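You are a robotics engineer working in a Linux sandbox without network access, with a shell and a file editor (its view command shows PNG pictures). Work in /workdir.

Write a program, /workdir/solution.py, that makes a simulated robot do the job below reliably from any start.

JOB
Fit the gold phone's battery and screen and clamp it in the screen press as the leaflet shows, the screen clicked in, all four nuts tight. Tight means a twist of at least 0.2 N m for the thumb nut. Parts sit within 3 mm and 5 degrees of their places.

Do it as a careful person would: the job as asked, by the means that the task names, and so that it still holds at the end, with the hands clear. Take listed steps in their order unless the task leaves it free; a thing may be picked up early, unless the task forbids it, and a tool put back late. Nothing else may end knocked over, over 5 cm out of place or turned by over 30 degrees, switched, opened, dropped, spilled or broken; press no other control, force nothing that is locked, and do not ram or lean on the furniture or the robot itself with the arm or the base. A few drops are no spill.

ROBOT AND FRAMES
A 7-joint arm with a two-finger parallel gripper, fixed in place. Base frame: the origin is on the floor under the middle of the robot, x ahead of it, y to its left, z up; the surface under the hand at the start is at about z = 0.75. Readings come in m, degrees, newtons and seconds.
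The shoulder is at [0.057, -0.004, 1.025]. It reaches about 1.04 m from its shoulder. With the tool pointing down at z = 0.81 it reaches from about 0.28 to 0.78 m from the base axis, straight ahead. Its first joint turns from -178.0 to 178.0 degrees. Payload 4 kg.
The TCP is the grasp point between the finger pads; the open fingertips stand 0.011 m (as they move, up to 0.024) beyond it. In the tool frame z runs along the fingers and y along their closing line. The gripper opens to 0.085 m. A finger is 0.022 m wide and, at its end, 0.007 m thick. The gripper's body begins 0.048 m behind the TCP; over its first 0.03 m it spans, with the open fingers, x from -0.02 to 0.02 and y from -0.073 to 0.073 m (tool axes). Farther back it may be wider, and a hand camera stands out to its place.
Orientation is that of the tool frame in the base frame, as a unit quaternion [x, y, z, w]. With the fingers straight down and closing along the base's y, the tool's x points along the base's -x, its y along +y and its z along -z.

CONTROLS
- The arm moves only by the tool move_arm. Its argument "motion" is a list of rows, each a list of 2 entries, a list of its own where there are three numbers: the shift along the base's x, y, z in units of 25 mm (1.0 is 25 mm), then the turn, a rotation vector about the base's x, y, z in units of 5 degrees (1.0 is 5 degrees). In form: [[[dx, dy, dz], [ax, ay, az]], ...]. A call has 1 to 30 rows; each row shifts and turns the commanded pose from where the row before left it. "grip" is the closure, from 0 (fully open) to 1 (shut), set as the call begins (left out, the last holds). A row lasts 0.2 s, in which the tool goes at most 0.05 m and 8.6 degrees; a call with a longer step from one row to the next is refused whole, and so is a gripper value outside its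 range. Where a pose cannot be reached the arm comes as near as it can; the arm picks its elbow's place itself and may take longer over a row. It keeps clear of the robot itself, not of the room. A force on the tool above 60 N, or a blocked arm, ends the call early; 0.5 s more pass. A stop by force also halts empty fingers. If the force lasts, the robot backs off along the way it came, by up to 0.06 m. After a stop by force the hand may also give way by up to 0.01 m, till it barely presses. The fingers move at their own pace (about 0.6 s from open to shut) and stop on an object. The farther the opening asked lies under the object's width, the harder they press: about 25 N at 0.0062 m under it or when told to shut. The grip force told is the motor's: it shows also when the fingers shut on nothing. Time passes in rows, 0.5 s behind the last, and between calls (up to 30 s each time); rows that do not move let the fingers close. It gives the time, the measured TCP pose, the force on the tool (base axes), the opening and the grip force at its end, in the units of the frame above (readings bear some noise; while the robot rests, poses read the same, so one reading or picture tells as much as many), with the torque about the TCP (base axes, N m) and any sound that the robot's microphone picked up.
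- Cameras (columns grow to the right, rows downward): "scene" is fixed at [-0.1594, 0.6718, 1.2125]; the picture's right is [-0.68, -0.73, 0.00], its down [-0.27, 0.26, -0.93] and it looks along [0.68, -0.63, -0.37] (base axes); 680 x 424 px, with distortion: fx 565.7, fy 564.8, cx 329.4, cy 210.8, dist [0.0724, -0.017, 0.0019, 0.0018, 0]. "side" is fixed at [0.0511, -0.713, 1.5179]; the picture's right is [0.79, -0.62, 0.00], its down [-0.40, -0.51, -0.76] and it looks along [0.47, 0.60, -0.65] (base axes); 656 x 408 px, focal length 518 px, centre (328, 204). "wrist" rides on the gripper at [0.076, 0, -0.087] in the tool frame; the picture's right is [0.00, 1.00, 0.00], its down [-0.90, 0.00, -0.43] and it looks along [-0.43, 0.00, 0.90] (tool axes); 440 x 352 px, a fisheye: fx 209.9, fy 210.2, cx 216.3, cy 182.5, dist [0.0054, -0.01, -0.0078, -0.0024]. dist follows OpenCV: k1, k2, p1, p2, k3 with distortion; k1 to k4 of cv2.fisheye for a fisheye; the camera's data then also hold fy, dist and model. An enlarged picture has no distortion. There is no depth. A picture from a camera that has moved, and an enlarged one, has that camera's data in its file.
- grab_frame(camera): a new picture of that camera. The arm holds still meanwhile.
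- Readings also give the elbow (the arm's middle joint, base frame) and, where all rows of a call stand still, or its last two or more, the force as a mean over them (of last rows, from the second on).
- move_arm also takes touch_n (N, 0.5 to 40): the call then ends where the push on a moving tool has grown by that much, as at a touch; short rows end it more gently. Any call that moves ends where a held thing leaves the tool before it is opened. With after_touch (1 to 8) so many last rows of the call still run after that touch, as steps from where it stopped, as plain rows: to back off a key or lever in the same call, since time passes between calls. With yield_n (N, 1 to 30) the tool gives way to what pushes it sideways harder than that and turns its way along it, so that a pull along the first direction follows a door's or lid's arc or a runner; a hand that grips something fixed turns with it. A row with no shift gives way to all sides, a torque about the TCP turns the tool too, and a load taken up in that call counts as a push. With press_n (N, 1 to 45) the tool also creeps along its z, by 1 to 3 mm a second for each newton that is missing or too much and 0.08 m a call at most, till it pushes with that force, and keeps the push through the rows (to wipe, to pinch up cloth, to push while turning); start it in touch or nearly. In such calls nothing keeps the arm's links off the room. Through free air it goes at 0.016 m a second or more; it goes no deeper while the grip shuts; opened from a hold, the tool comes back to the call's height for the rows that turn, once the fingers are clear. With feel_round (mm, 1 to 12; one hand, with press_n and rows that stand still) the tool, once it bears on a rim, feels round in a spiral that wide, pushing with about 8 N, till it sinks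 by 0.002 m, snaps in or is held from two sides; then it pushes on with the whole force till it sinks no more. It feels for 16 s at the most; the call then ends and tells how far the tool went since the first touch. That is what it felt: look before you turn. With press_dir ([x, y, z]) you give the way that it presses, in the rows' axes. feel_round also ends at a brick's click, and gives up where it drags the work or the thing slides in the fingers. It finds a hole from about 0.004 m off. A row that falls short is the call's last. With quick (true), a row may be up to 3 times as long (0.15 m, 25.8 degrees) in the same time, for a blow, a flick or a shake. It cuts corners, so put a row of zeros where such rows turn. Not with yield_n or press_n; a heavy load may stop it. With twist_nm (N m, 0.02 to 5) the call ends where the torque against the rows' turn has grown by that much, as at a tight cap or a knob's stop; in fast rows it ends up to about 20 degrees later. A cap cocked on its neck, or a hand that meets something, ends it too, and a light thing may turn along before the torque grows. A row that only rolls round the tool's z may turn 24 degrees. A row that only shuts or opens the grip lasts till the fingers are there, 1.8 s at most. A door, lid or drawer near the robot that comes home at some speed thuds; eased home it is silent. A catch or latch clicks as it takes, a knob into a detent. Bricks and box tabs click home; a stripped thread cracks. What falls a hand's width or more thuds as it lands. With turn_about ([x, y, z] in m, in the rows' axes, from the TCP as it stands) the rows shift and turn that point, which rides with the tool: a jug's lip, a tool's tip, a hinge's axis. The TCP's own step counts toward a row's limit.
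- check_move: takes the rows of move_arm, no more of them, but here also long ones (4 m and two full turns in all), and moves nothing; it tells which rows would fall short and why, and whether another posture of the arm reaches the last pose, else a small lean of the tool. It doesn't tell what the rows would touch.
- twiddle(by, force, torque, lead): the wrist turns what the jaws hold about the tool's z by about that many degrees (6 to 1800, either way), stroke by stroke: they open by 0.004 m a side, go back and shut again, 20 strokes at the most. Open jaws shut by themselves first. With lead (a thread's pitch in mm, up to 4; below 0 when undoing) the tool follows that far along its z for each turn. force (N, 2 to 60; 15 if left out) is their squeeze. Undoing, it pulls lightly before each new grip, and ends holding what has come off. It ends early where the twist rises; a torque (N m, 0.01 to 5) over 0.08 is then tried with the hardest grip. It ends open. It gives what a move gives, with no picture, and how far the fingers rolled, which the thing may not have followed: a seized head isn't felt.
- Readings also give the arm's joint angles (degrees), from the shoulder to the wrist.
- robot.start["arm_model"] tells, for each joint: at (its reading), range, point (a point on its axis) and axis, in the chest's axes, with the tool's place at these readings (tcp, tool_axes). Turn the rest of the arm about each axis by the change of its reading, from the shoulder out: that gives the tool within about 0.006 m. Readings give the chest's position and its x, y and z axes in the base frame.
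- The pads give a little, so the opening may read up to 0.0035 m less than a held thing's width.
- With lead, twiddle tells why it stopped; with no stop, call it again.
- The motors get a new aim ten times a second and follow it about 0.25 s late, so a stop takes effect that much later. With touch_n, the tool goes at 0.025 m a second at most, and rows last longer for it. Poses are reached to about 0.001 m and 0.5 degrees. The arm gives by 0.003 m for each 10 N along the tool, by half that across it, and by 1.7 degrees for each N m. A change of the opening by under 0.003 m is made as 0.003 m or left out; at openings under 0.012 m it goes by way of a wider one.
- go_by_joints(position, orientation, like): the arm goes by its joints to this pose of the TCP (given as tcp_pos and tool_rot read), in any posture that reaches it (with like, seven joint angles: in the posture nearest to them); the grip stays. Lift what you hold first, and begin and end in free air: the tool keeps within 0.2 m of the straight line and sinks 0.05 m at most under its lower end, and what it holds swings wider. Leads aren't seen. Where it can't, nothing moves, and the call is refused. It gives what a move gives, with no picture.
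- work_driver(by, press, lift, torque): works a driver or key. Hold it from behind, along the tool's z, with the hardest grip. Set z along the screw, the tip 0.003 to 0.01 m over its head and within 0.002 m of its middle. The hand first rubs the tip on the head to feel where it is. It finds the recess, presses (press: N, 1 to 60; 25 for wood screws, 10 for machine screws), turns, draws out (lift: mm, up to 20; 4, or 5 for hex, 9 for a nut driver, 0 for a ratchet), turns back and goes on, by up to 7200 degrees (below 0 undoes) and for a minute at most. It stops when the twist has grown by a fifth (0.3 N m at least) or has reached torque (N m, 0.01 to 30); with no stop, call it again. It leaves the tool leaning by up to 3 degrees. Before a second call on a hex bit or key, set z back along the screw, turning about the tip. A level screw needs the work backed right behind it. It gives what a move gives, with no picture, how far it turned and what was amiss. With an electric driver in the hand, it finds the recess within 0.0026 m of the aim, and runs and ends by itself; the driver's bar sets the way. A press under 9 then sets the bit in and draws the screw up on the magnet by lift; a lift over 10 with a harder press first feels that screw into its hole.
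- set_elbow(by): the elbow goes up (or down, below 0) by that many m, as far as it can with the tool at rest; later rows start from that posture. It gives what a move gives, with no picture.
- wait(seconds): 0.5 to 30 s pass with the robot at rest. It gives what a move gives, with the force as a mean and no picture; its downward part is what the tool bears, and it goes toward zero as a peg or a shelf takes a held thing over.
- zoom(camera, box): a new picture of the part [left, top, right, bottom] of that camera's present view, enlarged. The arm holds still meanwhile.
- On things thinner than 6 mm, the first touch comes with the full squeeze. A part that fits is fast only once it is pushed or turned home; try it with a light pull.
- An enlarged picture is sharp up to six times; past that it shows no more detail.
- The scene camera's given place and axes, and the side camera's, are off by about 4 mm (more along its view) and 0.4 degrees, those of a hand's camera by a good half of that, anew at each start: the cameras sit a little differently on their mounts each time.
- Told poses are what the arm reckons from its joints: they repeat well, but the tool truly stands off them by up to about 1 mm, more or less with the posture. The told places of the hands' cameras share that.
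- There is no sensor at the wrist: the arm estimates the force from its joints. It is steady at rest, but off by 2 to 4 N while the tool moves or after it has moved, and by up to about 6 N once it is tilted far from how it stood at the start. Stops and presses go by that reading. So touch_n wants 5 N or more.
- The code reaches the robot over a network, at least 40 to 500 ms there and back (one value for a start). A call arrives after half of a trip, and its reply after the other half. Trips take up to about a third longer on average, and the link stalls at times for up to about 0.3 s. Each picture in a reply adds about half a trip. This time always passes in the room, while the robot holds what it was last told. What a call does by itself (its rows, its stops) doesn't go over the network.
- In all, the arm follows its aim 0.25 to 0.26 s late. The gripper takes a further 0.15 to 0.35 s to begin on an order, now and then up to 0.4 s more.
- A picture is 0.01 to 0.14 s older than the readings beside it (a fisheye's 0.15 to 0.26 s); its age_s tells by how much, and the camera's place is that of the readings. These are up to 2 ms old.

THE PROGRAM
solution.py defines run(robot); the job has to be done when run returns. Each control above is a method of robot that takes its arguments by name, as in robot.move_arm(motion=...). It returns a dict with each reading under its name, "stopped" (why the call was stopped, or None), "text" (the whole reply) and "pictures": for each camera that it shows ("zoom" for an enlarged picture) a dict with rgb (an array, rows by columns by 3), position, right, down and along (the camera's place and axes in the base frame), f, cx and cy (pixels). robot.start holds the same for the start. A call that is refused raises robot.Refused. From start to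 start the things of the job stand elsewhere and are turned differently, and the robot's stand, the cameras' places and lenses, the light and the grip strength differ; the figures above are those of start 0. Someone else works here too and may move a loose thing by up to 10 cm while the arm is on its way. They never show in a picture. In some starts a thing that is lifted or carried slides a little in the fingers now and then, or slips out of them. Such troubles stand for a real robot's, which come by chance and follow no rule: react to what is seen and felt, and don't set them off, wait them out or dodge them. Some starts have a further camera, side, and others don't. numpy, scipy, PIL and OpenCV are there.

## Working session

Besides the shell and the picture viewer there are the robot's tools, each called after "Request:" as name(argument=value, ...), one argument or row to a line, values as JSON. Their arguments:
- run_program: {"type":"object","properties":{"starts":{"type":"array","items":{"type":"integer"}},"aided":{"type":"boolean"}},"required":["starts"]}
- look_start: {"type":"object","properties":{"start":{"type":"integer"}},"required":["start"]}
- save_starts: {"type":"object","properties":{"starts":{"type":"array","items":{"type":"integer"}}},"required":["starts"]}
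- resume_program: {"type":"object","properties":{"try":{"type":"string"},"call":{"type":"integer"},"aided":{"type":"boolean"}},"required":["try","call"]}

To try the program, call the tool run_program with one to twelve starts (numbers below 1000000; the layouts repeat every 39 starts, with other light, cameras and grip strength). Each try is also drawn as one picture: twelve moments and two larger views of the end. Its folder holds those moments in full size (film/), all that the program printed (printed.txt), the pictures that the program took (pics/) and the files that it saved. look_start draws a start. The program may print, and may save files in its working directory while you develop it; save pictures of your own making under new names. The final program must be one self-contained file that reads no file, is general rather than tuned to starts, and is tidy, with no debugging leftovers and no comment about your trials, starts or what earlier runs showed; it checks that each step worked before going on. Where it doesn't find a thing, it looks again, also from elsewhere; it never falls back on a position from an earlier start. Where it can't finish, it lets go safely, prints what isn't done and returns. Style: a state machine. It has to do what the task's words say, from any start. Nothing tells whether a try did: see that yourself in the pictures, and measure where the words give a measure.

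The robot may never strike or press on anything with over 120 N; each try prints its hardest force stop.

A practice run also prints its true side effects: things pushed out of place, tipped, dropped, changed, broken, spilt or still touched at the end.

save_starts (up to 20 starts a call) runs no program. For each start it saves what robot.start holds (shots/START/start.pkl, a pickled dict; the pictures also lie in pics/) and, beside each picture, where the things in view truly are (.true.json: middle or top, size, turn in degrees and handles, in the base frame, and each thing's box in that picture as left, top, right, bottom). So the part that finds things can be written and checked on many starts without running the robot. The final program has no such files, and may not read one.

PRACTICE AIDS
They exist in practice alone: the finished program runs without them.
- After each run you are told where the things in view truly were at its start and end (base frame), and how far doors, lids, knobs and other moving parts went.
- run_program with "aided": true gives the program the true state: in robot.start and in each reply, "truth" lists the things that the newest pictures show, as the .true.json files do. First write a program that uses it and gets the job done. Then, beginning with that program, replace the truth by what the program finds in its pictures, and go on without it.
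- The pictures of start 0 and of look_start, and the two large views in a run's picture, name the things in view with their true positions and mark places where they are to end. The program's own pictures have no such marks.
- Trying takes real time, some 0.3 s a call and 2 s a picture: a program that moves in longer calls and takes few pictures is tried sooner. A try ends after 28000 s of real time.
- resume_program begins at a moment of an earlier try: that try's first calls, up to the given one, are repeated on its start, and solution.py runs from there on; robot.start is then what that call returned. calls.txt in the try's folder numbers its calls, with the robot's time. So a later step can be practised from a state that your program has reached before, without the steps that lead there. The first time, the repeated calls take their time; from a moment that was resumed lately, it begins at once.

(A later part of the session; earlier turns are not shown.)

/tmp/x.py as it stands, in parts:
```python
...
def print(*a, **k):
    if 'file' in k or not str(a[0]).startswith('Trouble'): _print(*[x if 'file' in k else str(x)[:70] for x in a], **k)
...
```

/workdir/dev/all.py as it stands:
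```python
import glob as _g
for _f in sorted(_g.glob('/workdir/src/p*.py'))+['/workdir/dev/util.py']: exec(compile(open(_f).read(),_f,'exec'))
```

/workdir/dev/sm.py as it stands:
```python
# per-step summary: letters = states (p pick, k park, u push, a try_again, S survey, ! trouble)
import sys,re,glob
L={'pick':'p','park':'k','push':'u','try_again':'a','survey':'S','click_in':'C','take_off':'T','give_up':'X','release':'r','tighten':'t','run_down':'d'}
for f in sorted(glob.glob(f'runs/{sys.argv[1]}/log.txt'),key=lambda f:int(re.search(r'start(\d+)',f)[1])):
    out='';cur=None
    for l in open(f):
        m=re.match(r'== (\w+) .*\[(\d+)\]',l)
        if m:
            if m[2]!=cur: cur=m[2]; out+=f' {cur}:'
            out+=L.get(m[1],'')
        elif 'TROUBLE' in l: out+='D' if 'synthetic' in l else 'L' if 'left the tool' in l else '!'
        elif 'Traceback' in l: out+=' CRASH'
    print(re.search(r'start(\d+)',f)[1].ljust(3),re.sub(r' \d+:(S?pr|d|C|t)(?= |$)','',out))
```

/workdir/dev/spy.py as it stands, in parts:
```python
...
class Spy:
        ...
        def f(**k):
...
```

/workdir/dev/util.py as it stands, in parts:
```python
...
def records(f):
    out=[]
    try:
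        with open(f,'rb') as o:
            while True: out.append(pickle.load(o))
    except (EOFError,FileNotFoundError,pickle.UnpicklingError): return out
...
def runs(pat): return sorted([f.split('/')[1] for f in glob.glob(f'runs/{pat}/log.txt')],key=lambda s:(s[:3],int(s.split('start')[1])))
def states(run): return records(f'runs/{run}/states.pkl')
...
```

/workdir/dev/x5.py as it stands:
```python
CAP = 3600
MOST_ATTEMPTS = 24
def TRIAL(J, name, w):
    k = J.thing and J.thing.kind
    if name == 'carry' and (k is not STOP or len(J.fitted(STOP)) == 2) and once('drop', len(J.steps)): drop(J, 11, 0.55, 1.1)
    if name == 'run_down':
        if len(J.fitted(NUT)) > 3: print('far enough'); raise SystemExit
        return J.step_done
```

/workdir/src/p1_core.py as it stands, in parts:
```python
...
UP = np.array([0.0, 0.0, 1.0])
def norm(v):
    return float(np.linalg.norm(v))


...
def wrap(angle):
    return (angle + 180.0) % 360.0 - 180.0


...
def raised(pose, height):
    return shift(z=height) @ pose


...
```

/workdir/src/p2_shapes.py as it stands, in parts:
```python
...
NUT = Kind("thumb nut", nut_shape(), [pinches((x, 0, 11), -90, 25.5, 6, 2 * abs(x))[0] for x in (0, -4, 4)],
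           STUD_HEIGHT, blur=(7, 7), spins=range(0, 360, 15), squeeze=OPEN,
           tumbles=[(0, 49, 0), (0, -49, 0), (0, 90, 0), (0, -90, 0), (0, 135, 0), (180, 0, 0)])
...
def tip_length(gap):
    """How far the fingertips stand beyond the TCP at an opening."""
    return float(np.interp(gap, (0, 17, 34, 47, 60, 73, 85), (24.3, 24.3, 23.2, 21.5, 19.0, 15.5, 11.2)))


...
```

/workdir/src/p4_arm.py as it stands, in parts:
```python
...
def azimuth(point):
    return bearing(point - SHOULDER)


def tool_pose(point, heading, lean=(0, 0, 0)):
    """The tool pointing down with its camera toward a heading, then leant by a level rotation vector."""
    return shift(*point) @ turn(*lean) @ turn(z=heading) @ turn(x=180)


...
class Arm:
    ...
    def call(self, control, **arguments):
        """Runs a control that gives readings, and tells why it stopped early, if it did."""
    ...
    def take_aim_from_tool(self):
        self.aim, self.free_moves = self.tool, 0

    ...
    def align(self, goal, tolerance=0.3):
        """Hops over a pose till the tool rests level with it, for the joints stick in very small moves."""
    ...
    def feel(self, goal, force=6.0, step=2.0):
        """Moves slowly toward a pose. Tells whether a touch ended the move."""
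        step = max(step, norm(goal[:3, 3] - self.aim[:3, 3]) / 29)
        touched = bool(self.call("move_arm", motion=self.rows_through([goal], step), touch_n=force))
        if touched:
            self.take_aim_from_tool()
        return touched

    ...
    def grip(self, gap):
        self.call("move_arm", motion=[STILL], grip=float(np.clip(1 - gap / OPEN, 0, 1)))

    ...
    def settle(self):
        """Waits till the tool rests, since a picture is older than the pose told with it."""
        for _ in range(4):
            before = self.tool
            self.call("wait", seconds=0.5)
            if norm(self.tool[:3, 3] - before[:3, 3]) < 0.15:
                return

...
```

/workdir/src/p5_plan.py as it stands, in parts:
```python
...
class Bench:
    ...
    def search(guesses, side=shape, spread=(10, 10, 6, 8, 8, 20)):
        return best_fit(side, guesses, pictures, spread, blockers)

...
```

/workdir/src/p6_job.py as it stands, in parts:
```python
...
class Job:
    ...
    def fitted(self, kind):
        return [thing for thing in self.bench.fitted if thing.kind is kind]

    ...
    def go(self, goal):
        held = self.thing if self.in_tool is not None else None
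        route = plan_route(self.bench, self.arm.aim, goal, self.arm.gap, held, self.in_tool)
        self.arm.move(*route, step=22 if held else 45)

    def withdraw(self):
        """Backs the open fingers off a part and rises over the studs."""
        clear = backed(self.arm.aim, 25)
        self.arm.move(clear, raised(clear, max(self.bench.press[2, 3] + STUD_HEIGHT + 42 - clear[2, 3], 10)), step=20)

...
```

Request:
run_program(
  starts=[92,42,43,45,49,50,51,52,54,55],
  aided=true,
)

```text
start 92: the program ran to its end; ended at 2905 s after 1639 calls; force stops 0; side effects: none; picture: runs/025_start92/film.png
truly, at the start (base frame, m): corner stop middle [0.666, 0.131, 0.765], turned 74.0 degrees; corner stop middle [0.676, -0.054, 0.764], turned -43.0 degrees; corner stop middle [0.498, -0.154, 0.762], turned -86.0 degrees; corner stop middle [0.424, -0.105, 0.762], turned 154.0 degrees; silicone pad middle [0.506, 0.035, 0.763], turned -90.0 degrees; phone body middle [0.594, 0.035, 0.765], turned -90.0 degrees; slim battery middle [0.676, 0.035, 0.763], turned -90.0 degrees; rubber cushion middle [0.522, -0.38, 0.764], turned -90.0 degrees; pressure plate middle [0.61, -0.38, 0.765], turned -90.0 degrees; clamp bar middle [0.422, -0.221, 0.756], turned -141.0 degrees; clamp bar middle [0.516, -0.554, 0.756], turned -74.0 degrees; phone screen middle [0.436, -0.38, 0.762], turned -90.0 degrees; thumb nut middle [0.46, 0.18, 0.76], turned 1.0 degrees; thumb nut middle [0.411, 0.206, 0.758], turned -79.0 degrees; thumb nut middle [0.574, 0.192, 0.758], turned -95.0 degrees; thumb nut middle [0.386, 0.159, 0.758], turned 99.0 degrees
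truly, at the end (base frame, m): corner stop middle [0.555, -0.115, 0.776], turned -90.0 degrees; corner stop middle [0.611, -0.115, 0.776], turned -178.0 degrees; corner stop middle [0.611, -0.234, 0.776], turned 90.0 degrees; corner stop middle [0.556, -0.235, 0.776], turned -2.0 degrees; silicone pad middle [0.584, -0.175, 0.766], turned -90.0 degrees; phone body middle [0.584, -0.175, 0.773], turned -90.0 degrees; slim battery middle [0.576, -0.183, 0.772], turned -90.0 degrees; rubber cushion middle [0.584, -0.175, 0.78], turned -90.0 degrees; pressure plate middle [0.583, -0.175, 0.788], turned -90.0 degrees; clamp bar middle [0.584, -0.147, 0.798], turned 90.0 degrees; clamp bar middle [0.584, -0.203, 0.798], turned -90.0 degrees; phone screen middle [0.584, -0.175, 0.776], turned -91.0 degrees; thumb nut middle [0.631, -0.147, 0.817], turned 131.0 degrees; thumb nut middle [0.535, -0.203, 0.817], turned 81.0 degrees; thumb nut middle [0.631, -0.203, 0.817], turned 129.0 degrees; thumb nut middle [0.535, -0.147, 0.818], turned 97.0 degrees
far enough

start 42: the program ran to its end; ended at 3038 s after 1546 calls; force stops 0; side effects: none; picture: runs/025_start42/film.png
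truly, at the start (base frame, m): corner stop middle [0.437, -0.146, 0.762], turned -137.0 degrees; corner stop middle [0.393, -0.024, 0.765], turned 11.0 degrees; corner stop middle [0.477, -0.21, 0.762], turned -59.0 degrees; corner stop middle [0.401, -0.236, 0.762], turned -89.0 degrees; silicone pad middle [0.495, 0.039, 0.763], turned -89.0 degrees; phone body middle [0.583, 0.04, 0.765], turned -89.0 degrees; slim battery middle [0.665, 0.041, 0.763], turned -89.0 degrees; rubber cushion middle [0.522, -0.38, 0.764], turned -90.0 degrees; pressure plate middle [0.61, -0.38, 0.765], turned -90.0 degrees; clamp bar middle [0.489, -0.538, 0.758], turned 165.0 degrees; clamp bar middle [0.685, -0.526, 0.759], turned -142.0 degrees; phone screen middle [0.436, -0.38, 0.762], turned -90.0 degrees; thumb nut middle [0.688, -0.106, 0.758], turned -4.0 degrees; thumb nut middle [0.415, -0.073, 0.758], turned 74.0 degrees; thumb nut middle [0.682, 0.175, 0.761], turned -72.0 degrees; thumb nut middle [0.578, -0.062, 0.758], turned 0.0 degrees
truly, at the end (base frame, m): corner stop middle [0.611, -0.234, 0.776], turned 90.0 degrees; corner stop middle [0.555, -0.115, 0.776], turned -90.0 degrees; corner stop middle [0.611, -0.115, 0.776], turned -180.0 degrees; corner stop middle [0.556, -0.234, 0.776], turned 0.0 degrees; silicone pad middle [0.583, -0.175, 0.766], turned -90.0 degrees; phone body middle [0.583, -0.174, 0.773], turned -90.0 degrees; slim battery middle [0.576, -0.182, 0.772], turned -90.0 degrees; rubber cushion middle [0.584, -0.175, 0.78], turned -90.0 degrees; pressure plate middle [0.583, -0.175, 0.788], turned -90.0 degrees; clamp bar middle [0.583, -0.203, 0.798], turned 90.0 degrees; clamp bar middle [0.583, -0.146, 0.798], turned 90.0 degrees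; phone screen middle [0.583, -0.174, 0.776], turned -91.0 degrees; thumb nut middle [0.631, -0.147, 0.817], turned -127.0 degrees; thumb nut middle [0.535, -0.203, 0.817], turned -78.0 degrees; thumb nut middle [0.535, -0.147, 0.817], turned 50.0 degrees; thumb nut middle [0.631, -0.203, 0.817], turned -107.0 degrees
far enough

start 43: the program ran to its end; ended at 2598 s after 1414 calls; force stops 0; side effects: none; picture: runs/025_start43/film.png
truly, at the start (base frame, m): corner stop middle [0.372, 0.265, 0.762], turned -76.0 degrees; corner stop middle [0.392, 0.015, 0.762], turned -10.0 degrees; corner stop middle [0.461, -0.147, 0.762], turned 122.0 degrees; corner stop middle [0.398, -0.125, 0.762], turned 152.0 degrees; silicone pad middle [0.506, 0.135, 0.763], turned -90.0 degrees; phone body middle [0.594, 0.135, 0.765], turned -90.0 degrees; slim battery middle [0.676, 0.135, 0.763], turned -90.0 degrees; rubber cushion middle [0.519, -0.285, 0.764], turned -91.0 degrees; pressure plate middle [0.607, -0.286, 0.765], turned -91.0 degrees; clamp bar middle [0.502, -0.42, 0.759], turned 27.0 degrees; clamp bar middle [0.678, -0.448, 0.758], turned 152.0 degrees; phone screen middle [0.433, -0.283, 0.762], turned -91.0 degrees; thumb nut middle [0.384, 0.168, 0.758], turned -59.0 degrees; thumb nut middle [0.437, -0.049, 0.758], turned 78.0 degrees; thumb nut middle [0.464, 0.272, 0.761], turned 74.0 degrees; thumb nut middle [0.708, 0.211, 0.761], turned -36.0 degrees
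truly, at the end (base frame, m): corner stop middle [0.555, -0.135, 0.776], turned 0.0 degrees; corner stop middle [0.555, -0.015, 0.776], turned -90.0 degrees; corner stop middle [0.611, -0.015, 0.776], turned -180.0 degrees; corner stop middle [0.611, -0.134, 0.776], turned 90.0 degrees; silicone pad middle [0.583, -0.074, 0.766], turned -90.0 degrees; phone body middle [0.583, -0.074, 0.773], turned -90.0 degrees; slim battery middle [0.576, -0.082, 0.772], turned -90.0 degrees; rubber cushion middle [0.583, -0.075, 0.78], turned -90.0 degrees; pressure plate middle [0.583, -0.074, 0.788], turned -90.0 degrees; clamp bar middle [0.584, -0.046, 0.798], turned 90.0 degrees; clamp bar middle [0.584, -0.103, 0.798], turned -90.0 degrees; phone screen middle [0.583, -0.074, 0.776], turned -90.0 degrees; thumb nut middle [0.631, -0.103, 0.817], turned 80.0 degrees; thumb nut middle [0.631, -0.047, 0.817], turned -166.0 degrees; thumb nut middle [0.535, -0.103, 0.817], turned 5.0 degrees; thumb nut middle [0.535, -0.047, 0.818], turned -35.0 degrees
far enough

start 45: the program ran to its end; ended at 2373 s after 1525 calls; force stops 0; side effects: none; picture: runs/025_start45/film.png
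truly, at the start (base frame, m): corner stop middle [0.51, 0.065, 0.762], turned 142.0 degrees; corner stop middle [0.808, 0.325, 0.765], turned 80.0 degrees; corner stop middle [0.732, 0.298, 0.765], turned -12.0 degrees; corner stop middle [0.544, -0.013, 0.762], turned 64.0 degrees; silicone pad middle [0.606, 0.185, 0.763], turned -90.0 degrees; phone body middle [0.694, 0.185, 0.765], turned -90.0 degrees; slim battery middle [0.776, 0.185, 0.763], turned -90.0 degrees; rubber cushion middle [0.615, -0.232, 0.764], turned -91.0 degrees; pressure plate middle [0.703, -0.233, 0.765], turned -91.0 degrees; clamp bar middle [0.534, -0.343, 0.759], turned 68.0 degrees; clamp bar middle [0.784, -0.361, 0.759], turned 142.0 degrees; phone screen middle [0.529, -0.231, 0.762], turned -91.0 degrees; thumb nut middle [0.468, 0.286, 0.758], turned 73.0 degrees; thumb nut middle [0.769, 0.096, 0.761], turned -38.0 degrees; thumb nut middle [0.562, 0.061, 0.758], turned -24.0 degrees; thumb nut middle [0.54, 0.131, 0.761], turned -157.0 degrees
truly, at the end (base frame, m): corner stop middle [0.711, -0.084, 0.776], turned 90.0 degrees; corner stop middle [0.655, -0.084, 0.776], turned 0.0 degrees; corner stop middle [0.655, 0.035, 0.776], turned -91.0 degrees; corner stop middle [0.711, 0.035, 0.776], turned -179.0 degrees; silicone pad middle [0.682, -0.024, 0.766], turned -90.0 degrees; phone body middle [0.682, -0.025, 0.773], turned -90.0 degrees; slim battery middle [0.675, -0.033, 0.772], turned -90.0 degrees; rubber cushion middle [0.683, -0.025, 0.78], turned -90.0 degrees; pressure plate middle [0.684, -0.025, 0.788], turned -90.0 degrees; clamp bar middle [0.684, -0.053, 0.798], turned 90.0 degrees; clamp bar middle [0.683, 0.004, 0.798], turned 90.0 degrees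; phone screen middle [0.682, -0.025, 0.776], turned -90.0 degrees; thumb nut middle [0.635, 0.003, 0.817], turned -157.0 degrees; thumb nut middle [0.731, -0.053, 0.818], turned -175.0 degrees; thumb nut middle [0.635, -0.053, 0.817], turned -131.0 degrees; thumb nut middle [0.731, 0.003, 0.817], turned -18.0 degrees
far enough

start 49: the program ran to its end; ended at 2500 s after 1519 calls; force stops 0; side effects: none; picture: runs/025_start49/film.png
truly, at the start (base frame, m): corner stop middle [0.459, -0.132, 0.762], turned 47.0 degrees; corner stop middle [0.653, -0.096, 0.765], turned -1.0 degrees; corner stop middle [0.773, 0.04, 0.762], turned -32.0 degrees; corner stop middle [0.382, 0.102, 0.764], turned 59.0 degrees; silicone pad middle [0.506, -0.015, 0.763], turned -90.0 degrees; phone body middle [0.594, -0.015, 0.765], turned -90.0 degrees; slim battery middle [0.676, -0.015, 0.763], turned -90.0 degrees; rubber cushion middle [0.504, -0.439, 0.764], turned -90.0 degrees; pressure plate middle [0.592, -0.439, 0.765], turned -90.0 degrees; clamp bar middle [0.664, -0.447, 0.759], turned 168.0 degrees; clamp bar middle [0.647, -0.582, 0.759], turned 101.0 degrees; phone screen middle [0.418, -0.439, 0.762], turned -90.0 degrees; thumb nut middle [0.423, -0.202, 0.758], turned -5.0 degrees; thumb nut middle [0.408, -0.001, 0.761], turned 4.0 degrees; thumb nut middle [0.699, 0.058, 0.761], turned 83.0 degrees; thumb nut middle [0.665, 0.135, 0.761], turned -69.0 degrees
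truly, at the end (base frame, m): corner stop middle [0.611, -0.284, 0.776], turned 90.0 degrees; corner stop middle [0.611, -0.165, 0.776], turned -180.0 degrees; corner stop middle [0.556, -0.165, 0.776], turned -88.0 degrees; corner stop middle [0.556, -0.285, 0.776], turned -1.0 degrees; silicone pad middle [0.584, -0.225, 0.766], turned -90.0 degrees; phone body middle [0.584, -0.225, 0.773], turned -90.0 degrees; slim battery middle [0.577, -0.233, 0.772], turned -90.0 degrees; rubber cushion middle [0.583, -0.224, 0.78], turned -90.0 degrees; pressure plate middle [0.584, -0.225, 0.788], turned -90.0 degrees; clamp bar middle [0.583, -0.196, 0.798], turned 90.0 degrees; clamp bar middle [0.583, -0.253, 0.798], turned 89.0 degrees; phone screen middle [0.584, -0.225, 0.776], turned -90.0 degrees; thumb nut middle [0.535, -0.197, 0.817], turned -133.0 degrees; thumb nut middle [0.631, -0.197, 0.817], turned 142.0 degrees; thumb nut middle [0.631, -0.253, 0.817], turned -150.0 degrees; thumb nut middle [0.535, -0.253, 0.817], turned 62.0 degrees
far enough

start 50: the program ran to its end; ended at 2708 s after 1455 calls; force stops 0; side effects: none; picture: runs/025_start50/film.png
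truly, at the start (base frame, m): corner stop middle [0.265, 0.362, 0.765], turned -92.0 degrees; corner stop middle [0.585, 0.339, 0.762], turned -128.0 degrees; corner stop middle [0.508, 0.158, 0.762], turned 90.0 degrees; corner stop middle [0.67, 0.295, 0.762], turned 9.0 degrees; silicone pad middle [0.39, 0.313, 0.763], turned -46.0 degrees; phone body middle [0.453, 0.374, 0.765], turned -46.0 degrees; slim battery middle [0.512, 0.431, 0.763], turned -46.0 degrees; rubber cushion middle [0.709, 0.03, 0.764], turned -45.0 degrees; pressure plate middle [0.771, 0.092, 0.765], turned -45.0 degrees; clamp bar middle [0.784, -0.136, 0.758], turned -25.0 degrees; clamp bar middle [0.914, 0.11, 0.759], turned -59.0 degrees; phone screen middle [0.648, -0.031, 0.762], turned -45.0 degrees; thumb nut middle [0.389, 0.207, 0.761], turned 152.0 degrees; thumb nut middle [0.328, 0.297, 0.761], turned -41.0 degrees; thumb nut middle [0.356, 0.468, 0.761], turned -75.0 degrees; thumb nut middle [0.521, 0.534, 0.758], turned 85.0 degrees
truly, at the end (base frame, m): corner stop middle [0.545, 0.24, 0.776], turned -45.0 degrees; corner stop middle [0.584, 0.28, 0.776], turned -135.0 degrees; corner stop middle [0.629, 0.156, 0.776], turned 46.0 degrees; corner stop middle [0.668, 0.195, 0.776], turned 134.0 degrees; silicone pad middle [0.607, 0.217, 0.766], turned -45.0 degrees; phone body middle [0.606, 0.218, 0.773], turned -45.0 degrees; slim battery middle [0.607, 0.207, 0.772], turned -45.0 degrees; rubber cushion middle [0.607, 0.218, 0.781], turned -45.0 degrees; pressure plate middle [0.607, 0.218, 0.788], turned -45.0 degrees; clamp bar middle [0.627, 0.198, 0.799], turned -45.0 degrees; clamp bar middle [0.588, 0.238, 0.799], turned -45.0 degrees; phone screen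 middle [0.606, 0.218, 0.777], turned -47.0 degrees; thumb nut middle [0.621, 0.272, 0.818], turned 162.0 degrees; thumb nut middle [0.593, 0.164, 0.817], turned -41.0 degrees; thumb nut middle [0.553, 0.204, 0.817], turned 54.0 degrees; thumb nut middle [0.66, 0.232, 0.818], turned 92.0 degrees
far enough

start 51: the program ran to its end; ended at 2128 s after 1312 calls; force stops 0; side effects: none; picture: runs/025_start51/film.png
truly, at the start (base frame, m): corner stop middle [0.67, 0.084, 0.765], turned -173.0 degrees; corner stop middle [0.54, -0.15, 0.762], turned 30.0 degrees; corner stop middle [0.426, 0.089, 0.762], turned -57.0 degrees; corner stop middle [0.501, -0.288, 0.762], turned 147.0 degrees; silicone pad middle [0.556, -0.015, 0.763], turned -90.0 degrees; phone body middle [0.644, -0.015, 0.765], turned -90.0 degrees; slim battery middle [0.726, -0.015, 0.763], turned -90.0 degrees; rubber cushion middle [0.566, -0.434, 0.764], turned -89.0 degrees; pressure plate middle [0.654, -0.433, 0.765], turned -89.0 degrees; clamp bar middle [0.59, -0.577, 0.759], turned 151.0 degrees; clamp bar middle [0.719, -0.604, 0.758], turned 149.0 degrees; phone screen middle [0.48, -0.436, 0.762], turned -89.0 degrees; thumb nut middle [0.438, -0.206, 0.758], turned 19.0 degrees; thumb nut middle [0.725, 0.136, 0.758], turned 6.0 degrees; thumb nut middle [0.706, -0.102, 0.759], turned 112.0 degrees; thumb nut middle [0.485, 0.134, 0.761], turned -22.0 degrees
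truly, at the end (base frame, m): corner stop middle [0.606, -0.285, 0.776], turned -1.0 degrees; corner stop middle [0.661, -0.165, 0.776], turned 180.0 degrees; corner stop middle [0.606, -0.165, 0.776], turned -88.0 degrees; corner stop middle [0.661, -0.284, 0.776], turned 90.0 degrees; silicone pad middle [0.634, -0.225, 0.766], turned -90.0 degrees; phone body middle [0.634, -0.225, 0.773], turned -90.0 degrees; slim battery middle [0.627, -0.233, 0.772], turned -90.0 degrees; rubber cushion middle [0.633, -0.224, 0.78], turned -90.0 degrees; pressure plate middle [0.633, -0.224, 0.788], turned -90.0 degrees; clamp bar middle [0.633, -0.197, 0.798], turned 90.0 degrees; clamp bar middle [0.633, -0.253, 0.798], turned -90.0 degrees; phone screen middle [0.634, -0.225, 0.776], turned -91.0 degrees; thumb nut middle [0.681, -0.253, 0.817], turned -164.0 degrees; thumb nut middle [0.585, -0.253, 0.817], turned -117.0 degrees; thumb nut middle [0.681, -0.197, 0.818], turned 122.0 degrees; thumb nut middle [0.585, -0.197, 0.817], turned -142.0 degrees
far enough

start 52: the program ran to its end; ended at 2885 s after 1663 calls; force stops 0; side effects: none; picture: runs/025_start52/film.png
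truly, at the start (base frame, m): corner stop middle [0.48, 0.166, 0.765], turned 8.0 degrees; corner stop middle [0.428, 0.302, 0.763], turned 36.0 degrees; corner stop middle [0.494, -0.016, 0.762], turned 162.0 degrees; corner stop middle [0.728, -0.002, 0.762], turned -168.0 degrees; silicone pad middle [0.556, 0.185, 0.763], turned -90.0 degrees; phone body middle [0.644, 0.185, 0.765], turned -90.0 degrees; slim battery middle [0.726, 0.185, 0.763], turned -90.0 degrees; rubber cushion middle [0.554, -0.22, 0.764], turned -90.0 degrees; pressure plate middle [0.642, -0.221, 0.765], turned -90.0 degrees; clamp bar middle [0.629, -0.384, 0.758], turned -142.0 degrees; clamp bar middle [0.756, -0.336, 0.759], turned -56.0 degrees; phone screen middle [0.468, -0.219, 0.762], turned -90.0 degrees; thumb nut middle [0.536, 0.341, 0.758], turned 126.0 degrees; thumb nut middle [0.862, 0.247, 0.758], turned 79.0 degrees; thumb nut middle [0.644, 0.094, 0.758], turned -6.0 degrees; thumb nut middle [0.752, 0.288, 0.761], turned -121.0 degrees
truly, at the end (base frame, m): corner stop middle [0.605, 0.034, 0.776], turned -91.0 degrees; corner stop middle [0.606, -0.085, 0.776], turned -2.0 degrees; corner stop middle [0.661, -0.085, 0.776], turned 90.0 degrees; corner stop middle [0.661, 0.035, 0.776], turned 180.0 degrees; silicone pad middle [0.634, -0.025, 0.766], turned 90.0 degrees; phone body middle [0.633, -0.025, 0.773], turned -90.0 degrees; slim battery middle [0.626, -0.033, 0.772], turned -90.0 degrees; rubber cushion middle [0.633, -0.026, 0.78], turned -90.0 degrees; pressure plate middle [0.633, -0.025, 0.788], turned -90.0 degrees; clamp bar middle [0.633, -0.053, 0.798], turned -90.0 degrees; clamp bar middle [0.633, 0.003, 0.798], turned -89.0 degrees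; phone screen middle [0.633, -0.025, 0.776], turned -90.0 degrees; thumb nut middle [0.585, 0.003, 0.817], turned -122.0 degrees; thumb nut middle [0.681, -0.053, 0.817], turned 53.0 degrees; thumb nut middle [0.585, -0.053, 0.817], turned 84.0 degrees; thumb nut middle [0.681, 0.003, 0.817], turned -14.0 degrees
far enough

start 54: the program ran to its end; ended at 1851 s after 1165 calls; force stops 0; side effects: none; picture: runs/025_start54/film.png
truly, at the start (base frame, m): corner stop middle [0.419, 0.155, 0.765], turned 94.0 degrees; corner stop middle [0.489, 0.187, 0.764], turned 107.0 degrees; corner stop middle [0.578, 0.171, 0.765], turned -90.0 degrees; corner stop middle [0.438, 0.088, 0.765], turned -165.0 degrees; silicone pad middle [0.506, 0.035, 0.763], turned -90.0 degrees; phone body middle [0.594, 0.035, 0.765], turned -90.0 degrees; slim battery middle [0.676, 0.035, 0.763], turned -90.0 degrees; rubber cushion middle [0.522, -0.38, 0.764], turned -90.0 degrees; pressure plate middle [0.61, -0.38, 0.765], turned -90.0 degrees; clamp bar middle [0.449, -0.22, 0.756], turned 52.0 degrees; clamp bar middle [0.686, -0.428, 0.759], turned -14.0 degrees; phone screen middle [0.436, -0.38, 0.762], turned -90.0 degrees; thumb nut middle [0.437, -0.115, 0.758], turned -20.0 degrees; thumb nut middle [0.377, -0.042, 0.758], turned -7.0 degrees; thumb nut middle [0.368, 0.131, 0.758], turned 91.0 degrees; thumb nut middle [0.484, 0.132, 0.761], turned -26.0 degrees
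truly, at the end (base frame, m): corner stop middle [0.556, -0.116, 0.776], turned -90.0 degrees; corner stop middle [0.556, -0.235, 0.776], turned 0.0 degrees; corner stop middle [0.611, -0.234, 0.776], turned 89.0 degrees; corner stop middle [0.611, -0.116, 0.776], turned -179.0 degrees; silicone pad middle [0.584, -0.175, 0.766], turned -90.0 degrees; phone body middle [0.584, -0.175, 0.773], turned -90.0 degrees; slim battery middle [0.577, -0.183, 0.772], turned -90.0 degrees; rubber cushion middle [0.583, -0.175, 0.78], turned -90.0 degrees; pressure plate middle [0.583, -0.175, 0.788], turned -90.0 degrees; clamp bar middle [0.583, -0.148, 0.798], turned 90.0 degrees; clamp bar middle [0.582, -0.203, 0.798], turned 90.0 degrees; phone screen middle [0.584, -0.175, 0.776], turned -90.0 degrees; thumb nut middle [0.631, -0.147, 0.817], turned 148.0 degrees; thumb nut middle [0.631, -0.203, 0.817], turned 108.0 degrees; thumb nut middle [0.535, -0.147, 0.817], turned -141.0 degrees; thumb nut middle [0.535, -0.203, 0.817], turned -40.0 degrees
far enough

start 55: the program ran to its end; ended at 2811 s after 1547 calls; force stops 0; side effects: none; picture: runs/025_start55/film.png
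truly, at the start (base frame, m): corner stop middle [0.322, 0.036, 0.762], turned 84.0 degrees; corner stop middle [0.377, -0.002, 0.765], turned -89.0 degrees; corner stop middle [0.401, -0.174, 0.762], turned -83.0 degrees; corner stop middle [0.43, -0.123, 0.762], turned -29.0 degrees; silicone pad middle [0.456, 0.035, 0.763], turned -90.0 degrees; phone body middle [0.544, 0.035, 0.765], turned -90.0 degrees; slim battery middle [0.626, 0.035, 0.763], turned -90.0 degrees; rubber cushion middle [0.455, -0.383, 0.764], turned -91.0 degrees; pressure plate middle [0.543, -0.384, 0.765], turned -91.0 degrees; clamp bar middle [0.468, -0.509, 0.759], turned -79.0 degrees; clamp bar middle [0.627, -0.212, 0.756], turned 2.0 degrees; phone screen middle [0.369, -0.383, 0.762], turned -91.0 degrees; thumb nut middle [0.349, 0.087, 0.761], turned -91.0 degrees; thumb nut middle [0.324, 0.19, 0.758], turned -100.0 degrees; thumb nut middle [0.638, 0.14, 0.761], turned -110.0 degrees; thumb nut middle [0.728, 0.094, 0.758], turned -27.0 degrees
truly, at the end (base frame, m): corner stop middle [0.505, -0.235, 0.776], turned 0.0 degrees; corner stop middle [0.561, -0.115, 0.776], turned -180.0 degrees; corner stop middle [0.561, -0.235, 0.776], turned 89.0 degrees; corner stop middle [0.505, -0.115, 0.776], turned -91.0 degrees; silicone pad middle [0.533, -0.175, 0.766], turned -90.0 degrees; phone body middle [0.533, -0.175, 0.773], turned -90.0 degrees; slim battery middle [0.526, -0.182, 0.772], turned -90.0 degrees; rubber cushion middle [0.533, -0.175, 0.78], turned -90.0 degrees; pressure plate middle [0.534, -0.175, 0.788], turned -90.0 degrees; clamp bar middle [0.533, -0.203, 0.798], turned -90.0 degrees; clamp bar middle [0.533, -0.147, 0.798], turned -90.0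 degrees; phone screen middle [0.533, -0.175, 0.776], turned -91.0 degrees; thumb nut middle [0.581, -0.203, 0.817], turned 34.0 degrees; thumb nut middle [0.485, -0.203, 0.817], turned 137.0 degrees; thumb nut middle [0.485, -0.147, 0.817], turned 110.0 degrees; thumb nut middle [0.581, -0.147, 0.817], turned 110.0 degrees
far enough
```

```bash
cd /workdir && export OMP_NUM_THREADS=1; cp -r src src_old7; python dev/sm.py '025*' | sed -E 's/ [0-9]+:(pD|pDpr|pDpkpr|pkpD|pkpDpr)?( |$)/ /g; s/ [0-9]+:(pD|pDpr|pDpkpr|pkpD|pkpDpr)?( |$)/ /g' | cut -c1-170; cat > dev/tq.py <<'E'
exec(open('dev/all.py').read())
for run in runs(sys.argv[1]):
    R=records(f'runs/{run}/replies.pkl'); S=[s for s in states(run) if s['state']=='tighten']
    if not S: continue
    P=S[0]['press']; out=[]
    def nuts(r):
        T=r.get('truth') or []; T=T['things'] if isinstance(T,dict) else T
        return [t for t in T if t['name']=='thumb nut']
    for n in range(S[0]['n'],len(R)):
        if R[n][0]!='twiddle': continue
        tcp=np.array(R[n][2]['tcp_pos']); f=lambda r:min(nuts(r),key=lambda t:norm((t['centre']-tcp)[:2]))['yaw']
        d=(f(R[n-1][2])-f(R[n][2])+20)%360-20; out.append('%d%s'%(d,'*' if 'torque asked' in (R[n][2]['stopped'] or '') else ''))
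    print(run[9:],' '.join(out))
print(R[[n for n in range(len(R)) if R[n][0]=='twiddle'][-1]][2]['text'][:600])
E
python dev/tq.py '024*' | head -30
```

```text
42   2:pDpkpkpr 4:pDpar 6:pD!S!S!S!S!Spkpr 9:CLSC 13:pD 14:pDpkpkpr 16:pDpkpkpr 18:pD!Spr 20:pkpkpDpkpkpr
43   1:pLpr 4:pDpar 6:pDpLpLp! 6:p!L 11:pD 13:pkpDpkpr 16:pD!Spr 18:pkpkpkpD 20:pD!Spkpr
45   2:p!SpDpkpr 3:pkpLpkpkpr 7: 6:p! 8:pDp!pkpr 13:pDpr 14:pkL!SpD!Spr 16:pkpkpD 18:pD!Spr 20:pkpD!Spkpr
49   2:pkpDpkpr 4:pDuupr 8:pDpr 11:pLpDpkpr 14:pD!S!Spr 16:pkpkpD!Spr 18:pDpkpkpr 20:pkpD!S!Spkpkpr
50   2:!SpD!Spr 3:pkpkpr 7: 12:pkpDpr 13:pkpD!Spkprpr 18:pkpD!Spr 20:pkpkpD!Spkpkpr
51   0:Spkpr 1:pLpr 2:pD!Spr 3:pkpkpr 7: 6:p! 11:pD 16:pDpkpr 
52   2:pDp!Spkpkpr 7: 8:pD!S!S!S!S!Spr 13:pDpr 14:pD!Spkpr 16:pD!Spkpr 18:pkpD!Spr 20:pkpkpDpk!!Spkpkpr
54   6:pDpr 11:pDpr 16:pDpr 18:pD!Spr 20:pkpkpD!Spr
55   0:SpL!Spr 2:pkpkpD!Spkpar 7: 11:pLpDpr 12:!S!SpkpDpkLpr 16:pD!Spr 18:uuuuupDpr 20:pD!Spkpkpr
92   1:pkpr 2:pD!Spr 3:pkpkpLpar 7: 10:pDpLpr 14:pD!Spkpr 16:pkpkpDp!p!Spkpkpkuuupr 20:pD!S!SpLpL!Spk!pr
48 280 280 277 281 209* 2* 203* 24* 3* 41* 0*
78 272 283 333* 279* 143 166 70* 123* 61* 2* -1* 0* 0*
79 282 204* 281 283* 43* 1* 13* 19* 38* 0*
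80 280 272 281 280 162* 9* 161* 6* 3* 15* 6*
81 271 280 282 270 37* 5* 60* 12* 47* 11* 33*
82 279 281 279 281 43* 66* 114* 41* 108* 2* 24*
84 280 279 277 279 113* 1* 134* 21* 33* 17* 11*
85 279 281 280 278 78* 102* 155* 46* 45* 3* 11*
88 279 280 280 281 169* 3* 183* 25* 14* 10* 9*
89 310 262* 281 213* 5* 0* 113 1* 66* 0* 33* 0* 5* 0*
96 281 281 274 279 91 3* 108* 53 49* 10* 18* 8* 7* 23* 9*
clock: 2442.2
tcp_pos: [0.6309, -0.1029, 0.8341]
tool_rot: [0.942, 0.335, 0.002, -0.001]
wrist_force: [2.2, -1.9, 2.0]
mean force: [2.15, -2.03, 1.87]
wrist_torque: [0.26, 0.27, -0.15]
finger_gap: 0.0392
gripper_force: 0.2
joint angles: [-10.4, 47.8, 0.0, 73.7, -0.2, 58.5, 49.6]
elbow: [0.365, -0.0621, 1.308]
chest position: [-0.0001, 0.0001, 1.0248]
chest axes: [[1.0, 0.0, 0.0], [0.0, 1.0, 0.0], [0.0, 0.0, 1.0]]
fingers rolled: 12.0
strokes: 2
stopped: the twist at the wrist rose to the torque asked for
```

```bash
cd /workdir && cat dev/mk.sh; grep -E '^== (finish|tighten)' runs/024_start81/log.txt; grep twiddle runs/024_start81/log.txt | tail -11 | sed -E 's/lead.*force=20//; s/STOP.*/*/' | cut -c1-150; grep twiddle runs/024_start96/log.txt | tail -11 | head -4 | sed -E 's/lead.*force=20//' | cut -c1-220
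```

```text
#!/bin/bash
# usage: mk.sh [extra script] [run call] : dev build (logging hooks); with run+call: loads the job state saved at that call
cd /workdir; (cat src/p[1-6]*.py dev/spy.py; if [ -n "$2" ]; then python - <<X
import pickle
o=open('runs/$2/states.pkl','rb')
while True:
    S=pickle.load(o)
    if S['n']==$3: break
print("STATE='%s'"%pickle.dumps(S).hex())
X
else echo "STATE=''"; fi; cat dev/hooks.py $1) > solution.py; python -m py_compile solution.py
== tighten tighten thumb nut [22] after #949
== finish [] after #1079
#957 twiddle by=280.0  t2135.6 (28.7 -46.9 70.8|-0.1 0.1 -134.0) F[-2.2, -0.6, 1.3] Tz0.05 g38.9/0.1 q3=26 q7=-15  ['fingers rolled: 280.0', 'strokes:
#971 twiddle by=280.0  t2176.4 (-27.4 48.3 72.0|-0.3 0.4 -143.2) F[-0.9, -1.7, 1.5] Tz0.0 g38.9/0.0 q3=23 q7=-15  ['fingers rolled: 280.0', 'strokes: 
#988 twiddle by=280.0  t2222.0 (-28.4 -47.1 70.2|0.5 0.1 -139.4) F[1.0, 0.2, 0.1] Tz0.07 g37.9/0.0 q3=17 q7=-20  ['fingers rolled: 280.0', 'strokes: 3
#996 twiddle by=280.0  t2255.1 (27.6 48.2 72.4|0.0 -0.1 -137.0) F[-0.1, -0.2, -0.1] Tz0.22 g39.6/0.0 q3=16 q7=-19  ['fingers rolled: 280.0', 'strokes:
#1006 twiddle by=280.0  t2284.2 (29.0 -47.9 70.6|-0.2 -0.0 -27.7) F[-0.1, 0.5, 0.7] Tz0.2 g38.9/0.0 q3=-11 q7=70 *
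#1022 twiddle by=280.0  t2317.5 (-28.2 48.0 71.8|-0.0 0.0 -58.0) F[-0.3, -1.4, 2.7] Tz0.03 g38.9/0.1 q3=-4 q7=52 *
#1038 twiddle by=280.0  t2355.0 (-27.7 -48.1 70.3|0.1 0.1 -54.6) F[1.0, -2.8, 0.7] Tz0.07 g38.9/0.0 q3=-6 q7=52 *
#1046 twiddle by=280.0  t2376.7 (28.3 47.7 72.5|-0.0 0.0 -50.2) F[0.6, -0.8, 0.6] Tz0.32 g37.9/0.1 q3=-7 q7=52 *
#1060 twiddle by=280.0  t2410.5 (28.2 -47.6 70.8|0.2 -0.1 -38.4) F[-0.2, 0.0, 1.7] Tz0.11 g37.9/0.1 q3=-10 q7=60 *
#1068 twiddle by=280.0  t2433.8 (-28.2 47.6 71.5|-0.2 -0.2 -69.9) F[-0.9, -1.2, 2.2] Tz0.14 g38.9/0.0 q3=-2 q7=42 *
#1078 twiddle by=280.0  t2464.4 (-27.4 -48.3 70.4|-0.0 -0.1 -53.2) F[-0.8, 0.1, 0.5] Tz0.12 g38.9/0.0 q3=-6 q7=53 *
#885 twiddle by=280.0  t2177.3 (28.0 -47.7 69.0|0.0 -0.1 -124.4) F[0.9, -1.0, -0.5] Tz-0.17 g39.2/0.0 q3=19 q7=-18  ['fingers rolled: 280.0', 'strokes: 3']
#892 twiddle by=280.0  t2201.3 (-28.7 49.1 67.9|-0.1 0.1 -54.9) F[2.2, -1.8, -0.2] Tz-0.2 g39.2/0.0 q3=1 q7=48 STOP:the twist at the wrist rose to the torque asked for ['fingers rolled: 21.0', 'strokes: 2', 'stopped: the
#900 twiddle by=280.0  t2229.7 (-28.0 -48.3 69.6|0.3 0.2 -133.8) F[2.4, -1.2, 0.5] Tz-0.1 g38.1/0.1 q3=19 q7=-22 STOP:the twist at the wrist rose to the torque asked for ['fingers rolled: 86.0', 'strokes: 3', 'stopped: t
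#908 twiddle by=280.0  t2255.6 (27.8 48.3 70.2|-0.1 0.1 54.3) F[3.3, -2.0, 0.1] Tz-0.17 g39.2/0.0 q3=58 q7=-170  ['fingers rolled: 280.0', 'strokes: 2']
```

```bash
cd /workdir && cat > dev/x6.py <<'E'
def BEFORE(J, name):
    if name != 'finish': return
    arm = J.arm
    def yaw():
        T = arm.reading['truth']; T = T['things'] if isinstance(T, dict) else T
        return min((t for t in T if t['name'] == 'thumb nut'), key=lambda t: norm((np.array(t['centre']) - arm.reading['tcp_pos'])[:2]))['yaw']
    def step(d):
        arm.call('move_arm', motion=[[[0, 0, -d / 360 / 25], [0, 0, -d / 5]]]); return arm.reading['wrist_torque'][2]
    for i, nut in enumerate(J.fitted(NUT)[k] for k in (2, 0, 3, 1)):
        tool = tool_pose(nut.pose[:3, 3] + UP * (5 + tip_length(26)), azimuth(nut.middle) + 100)
        arm.grip(38); J.go(raised(tool, 35)); arm.align(raised(tool, 18), 0.4); arm.feel(tool, 8, 4)
        base = [step(3) for _ in range(5)]; b = np.mean(base[2:]); y0 = yaw()
        arm.grip(0); out = [f'g{arm.reading["wrist_torque"][2] - b:.2f}']
        for k in range(26):
            t = step(2 if k < 6 else 8) - b; out.append(f'{wrap(y0 - yaw()):.0f}:{t:.2f}'.replace('0.', '.'))
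            if t > 0.65: break
        print(i, base, 'gf', arm.reading['gripper_force'], ' '.join(out), [l for l in arm.heard.split('\n') if 'heard' in l])
        arm.take_aim_from_tool(); arm.grip(38); J.withdraw()
E
dev/mk.sh dev/x6.py 024_start81 1079; tail -3 runs/024_start81/calls.txt | cut -c1-100
```

```text
1078 2464.4 s twiddle
1079 2466.0 s move_arm
1080 2468.6 s move_arm
```

Request:
resume_program(
  try="024_start81",
  call=1079,
  aided=true,
)

```text
start 81: the program ran to its end; ended at 2676 s after 179 calls; force stops 0; side effects: none; picture: runs/026_start81/film.png
truly, at the start (base frame, m): corner stop middle [0.437, -0.146, 0.762], turned -137.0 degrees; corner stop middle [0.393, -0.024, 0.765], turned 11.0 degrees; corner stop middle [0.477, -0.21, 0.762], turned -59.0 degrees; corner stop middle [0.401, -0.236, 0.762], turned -89.0 degrees; silicone pad middle [0.495, 0.039, 0.763], turned -89.0 degrees; phone body middle [0.583, 0.04, 0.765], turned -89.0 degrees; slim battery middle [0.665, 0.041, 0.763], turned -89.0 degrees; rubber cushion middle [0.522, -0.38, 0.764], turned -90.0 degrees; pressure plate middle [0.61, -0.38, 0.765], turned -90.0 degrees; clamp bar middle [0.489, -0.538, 0.758], turned 165.0 degrees; clamp bar middle [0.685, -0.526, 0.759], turned -142.0 degrees; phone screen middle [0.436, -0.38, 0.762], turned -90.0 degrees; thumb nut middle [0.688, -0.106, 0.758], turned -4.0 degrees; thumb nut middle [0.415, -0.073, 0.758], turned 74.0 degrees; thumb nut middle [0.682, 0.175, 0.761], turned -72.0 degrees; thumb nut middle [0.578, -0.062, 0.758], turned 0.0 degrees
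truly, at the end (base frame, m): corner stop middle [0.611, -0.234, 0.776], turned 90.0 degrees; corner stop middle [0.555, -0.115, 0.776], turned -90.0 degrees; corner stop middle [0.611, -0.115, 0.776], turned -179.0 degrees; corner stop middle [0.555, -0.235, 0.776], turned -1.0 degrees; silicone pad middle [0.583, -0.175, 0.765], turned -90.0 degrees; phone body middle [0.583, -0.175, 0.772], turned -90.0 degrees; slim battery middle [0.577, -0.183, 0.771], turned -90.0 degrees; rubber cushion middle [0.583, -0.175, 0.779], turned -90.0 degrees; pressure plate middle [0.583, -0.175, 0.787], turned 90.0 degrees; clamp bar middle [0.583, -0.203, 0.797], turned -90.0 degrees; clamp bar middle [0.583, -0.146, 0.797], turned 90.0 degrees; phone screen middle [0.583, -0.175, 0.775], turned -91.0 degrees; thumb nut middle [0.631, -0.147, 0.811], turned -127.0 degrees; thumb nut middle [0.631, -0.203, 0.811], turned -80.0 degrees; thumb nut middle [0.535, -0.203, 0.811], turned 170.0 degrees; thumb nut middle [0.535, -0.147, 0.811], turned 52.0 degrees
0 [0.3, 0.05, 0.03, 0.1, 0.05] gf 33.0 g0.05 2:.34 4:.44 6:.18 8:.26 10:.26 12:.08 19:.25 20:.13 20:.02 20:-.08 21:.52 29:.58 37:.24 44:.44 51:.40 59:.49 59:.32 59:.18 59:.07 59:.18 59:.36 60:.35 60:.23 60:-.16 60:.47 60:.40 []
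1 [0.08, 0.02, 0.14, 0.11, 0.18] gf 31.9 g0.08 2:.17 3:-.07 5:.11 7:.24 9:.14 11:.27 17:.24 17:-.02 17:.17 23:.14 31:.18 38:.14 46:.27 53:.36 60:.33 65:.31 65:.20 65:-.00 65:.08 65:.39 69:.34 69:.14 69:.19 69:-.24 70:.28 70:.18 []
2 [0.21, 0.25, 0.27, 0.06, 0.19] gf 32.8 g-0.02 0:.04 0:-.03 0:.18 1:.28 3:.08 5:-.00 13:.20 20:.06 28:.23 35:.17 43:.43 50:.33 58:.23 66:.13 66:.08 66:.10 66:-.17 66:.16 66:.26 67:.09 67:-.11 67:-.21 67:.27 67:.27 67:.16 67:.05 []
3 [0.14, 0.1, 0.34, 0.16, 0.21] gf 32.7 g-0.03 2:.03 4:.12 6:.11 8:.09 10:-.19 12:.01 20:.10 28:-.12 36:.06 44:.06 51:.25 58:.16 59:.10 59:-.14 59:-.04 62:.07 69:.25 76:.14 80:.27 81:.01 81:-.10 81:-.37 81:.20 82:.15 82:.20 82:-.11 []
The phone is assembled and clamped, and all four nuts are tight.
```

```bash
cd /workdir && cat > dev/x6.py <<'E'
import re
def BEFORE(J, name):
    if name != 'finish': return
    arm = J.arm
    def yaw():
        T = arm.reading['truth']; T = T['things'] if isinstance(T, dict) else T
        return min((t for t in T if t['name'] == 'thumb nut'), key=lambda t: norm((np.array(t['centre']) - arm.reading['tcp_pos'])[:2]))['yaw']
    def go(thr, d=1.0, n=20):
        q = arm.reading['joint angles'][6]
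        s = arm.call('move_arm', motion=[[[0, 0, -d / 360 / 25], [0, 0, -d / 5]]] * n, twist_nm=thr); arm.take_aim_from_tool()
        return f"{q - arm.reading['joint angles'][6]:.0f}{'*' if s else ''}"
    def mean(n=12):
        v = []
        for _ in range(n): arm.call('wait', seconds=0.5); v.append(arm.reading['wrist_torque'][2])
        return np.mean(v), np.std(v)
    for i, nut in enumerate(J.fitted(NUT)[k] for k in (2, 0, 3, 1)):
        tool = tool_pose(nut.pose[:3, 3] + UP * (5 + tip_length(26)), azimuth(nut.middle) + 120)
        arm.grip(38); J.go(raised(tool, 35)); arm.align(raised(tool, 18), 0.4); arm.feel(tool, 8, 4)
        if i < 2: print('air', [(t, go(t, n=12)) for t in (0.05, 0.1, 0.15, 0.2)])
        out = []
        for thr in (0.1, 0.15, 0.2, 0.25, 0.3, 0.4, 0.5, 0.6):
            y0 = yaw(); arm.grip(0); arm.settle(); y1 = yaw(); r = go(thr); t = arm.reading['wrist_torque'][2]; a, sd = mean(); arm.grip(36); b, _ = mean()
            out.append(f'{thr}: {r} n{wrap(y0 - y1):.0f}+{wrap(y1 - yaw()):.0f} T{a - b:.2f}'.replace('0.', '.'))
        print(i, ' | '.join(out), 'sd %.2f' % sd)
        J.withdraw()
    raise SystemExit
E
dev/mk.sh dev/x6.py 024_start81 1079
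```

```text
(no output)
```

Request:
resume_program(
  try="024_start81",
  call=1079,
  aided=true,
)

```text
start 81: the program ran to its end; ended at 3777 s after 956 calls; force stops 0; side effects: none; picture: runs/027_start81/film.png
truly, at the start (base frame, m): corner stop middle [0.437, -0.146, 0.762], turned -137.0 degrees; corner stop middle [0.393, -0.024, 0.765], turned 11.0 degrees; corner stop middle [0.477, -0.21, 0.762], turned -59.0 degrees; corner stop middle [0.401, -0.236, 0.762], turned -89.0 degrees; silicone pad middle [0.495, 0.039, 0.763], turned -89.0 degrees; phone body middle [0.583, 0.04, 0.765], turned -89.0 degrees; slim battery middle [0.665, 0.041, 0.763], turned -89.0 degrees; rubber cushion middle [0.522, -0.38, 0.764], turned -90.0 degrees; pressure plate middle [0.61, -0.38, 0.765], turned -90.0 degrees; clamp bar middle [0.489, -0.538, 0.758], turned 165.0 degrees; clamp bar middle [0.685, -0.526, 0.759], turned -142.0 degrees; phone screen middle [0.436, -0.38, 0.762], turned -90.0 degrees; thumb nut middle [0.688, -0.106, 0.758], turned -4.0 degrees; thumb nut middle [0.415, -0.073, 0.758], turned 74.0 degrees; thumb nut middle [0.682, 0.175, 0.761], turned -72.0 degrees; thumb nut middle [0.578, -0.062, 0.758], turned 0.0 degrees
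truly, at the end (base frame, m): corner stop middle [0.611, -0.234, 0.776], turned 90.0 degrees; corner stop middle [0.555, -0.115, 0.776], turned -91.0 degrees; corner stop middle [0.611, -0.115, 0.776], turned -179.0 degrees; corner stop middle [0.555, -0.235, 0.776], turned 0.0 degrees; silicone pad middle [0.583, -0.175, 0.765], turned -90.0 degrees; phone body middle [0.583, -0.175, 0.772], turned -90.0 degrees; rubber cushion middle [0.582, -0.175, 0.779], turned -90.0 degrees; pressure plate middle [0.583, -0.175, 0.787], turned 90.0 degrees; clamp bar middle [0.583, -0.203, 0.797], turned -90.0 degrees; clamp bar middle [0.583, -0.146, 0.797], turned 90.0 degrees; thumb nut middle [0.631, -0.147, 0.811], turned -117.0 degrees; thumb nut middle [0.631, -0.203, 0.811], turned -63.0 degrees; thumb nut middle [0.535, -0.203, 0.811], turned -168.0 degrees; thumb nut middle [0.535, -0.147, 0.811], turned 66.0 degrees; leaflet middle [0.819, -0.175, 0.883], turned -90.0 degrees; parts mat middle [0.558, -0.415, 0.755], turned -90.0 degrees
air [(0.05, '2*'), (0.1, '7*'), (0.15, '10'), (0.2, '6*')]
0 .1: 0* n0+1 T.05 | .15: 0* n0+1 T.02 | .2: 0* n0+0 T.02 | .25: 0* n0+0 T.00 | .3: 1* n0+1 T.03 | .4: 8* n0+9 T.07 | .5: 16 n0+19 T.11 | .6: 16 n0+16 T.05 sd 0.08
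air [(0.05, '0*'), (0.1, '10'), (0.15, '10'), (0.2, '10')]
1 .1: 0* n0+0 T-.01 | .15: 0* n0+0 T-.01 | .2: 10* n0+11 T-.00 | .25: 17 n0+3 T-.02 | .3: 1* n0+0 T-.01 | .4: 17 n0+19 T.06 | .5: 17 n0+19 T.13 | .6: 17 n0+9 T.09 sd 0.06
2 .1: 4* n0+0 T.04 | .15: 0* n0+1 T.01 | .2: 0* n0+0 T.01 | .25: 1* n0+0 T.03 | .3: 1* n0+1 T.06 | .4: 4* n0+5 T.09 | .5: 16 n0+19 T.12 | .6: 16 n0+19 T.13 sd 0.06
3 .1: 0* n0+1 T.02 | .15: 7* n0+9 T.03 | .2: 13* n0+17 T.17 | .25: 0* n0+3 T.08 | .3: 1* n0+3 T.07 | .4: 17 n0+19 T.11 | .5: 17 n0+13 T.35 | .6: 17 n0+0 T-.06 sd 0.05
```

```bash
cd /workdir && cat > dev/x6.py <<'E'
import re
def BEFORE(J, name):
    if name != 'finish': return
    arm = J.arm
    def yaw():
        T = arm.reading['truth']; T = T['things'] if isinstance(T, dict) else T
        return min((t for t in T if t['name'] == 'thumb nut'), key=lambda t: norm((np.array(t['centre']) - arm.reading['tcp_pos'])[:2]))['yaw']
    def tw(by, tq, f):
        y = yaw(); s = arm.call('twiddle', by=by, lead=1, torque=tq, force=f); arm.take_aim_from_tool()
        return f"{tq}: r{re.search(r'rolled: ([-0-9]+)', arm.reading['text'])[1]} n{(y - yaw() + 20) % 360 - 20:.0f}{'*' if s and 'asked' in s else s or ''}".replace('0.', '.')
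    for plan in ([(60, .12, 20), (60, .16, 20), (60, .2, 20), (60, .25, 20)], [(60, .45, 60)], [(60, .2, 20), (60, .25, 20), (60, .3, 20), (60, .35, 20), (60, .4, 20)], [(200, .6, 60)], [(200, .9, 60)]):
        out = []
        for i, nut in enumerate(J.fitted(NUT)[k] for k in (2, 0, 3, 1)):
            tool = tool_pose(nut.pose[:3, 3] + UP * (5 + tip_length(26)), azimuth(nut.middle) + 70)
            arm.grip(38); J.go(raised(tool, 35)); arm.align(raised(tool, 18), 0.4); arm.feel(tool, 8, 4)
            out.append(' '.join(tw(*p) for p in plan)); J.withdraw()
        print(' | '.join(out), [l for l in arm.heard.split('\n') if 'heard' in l])
    raise SystemExit
E
dev/mk.sh dev/x6.py 024_start81 1079
```

```text
(no output)
```

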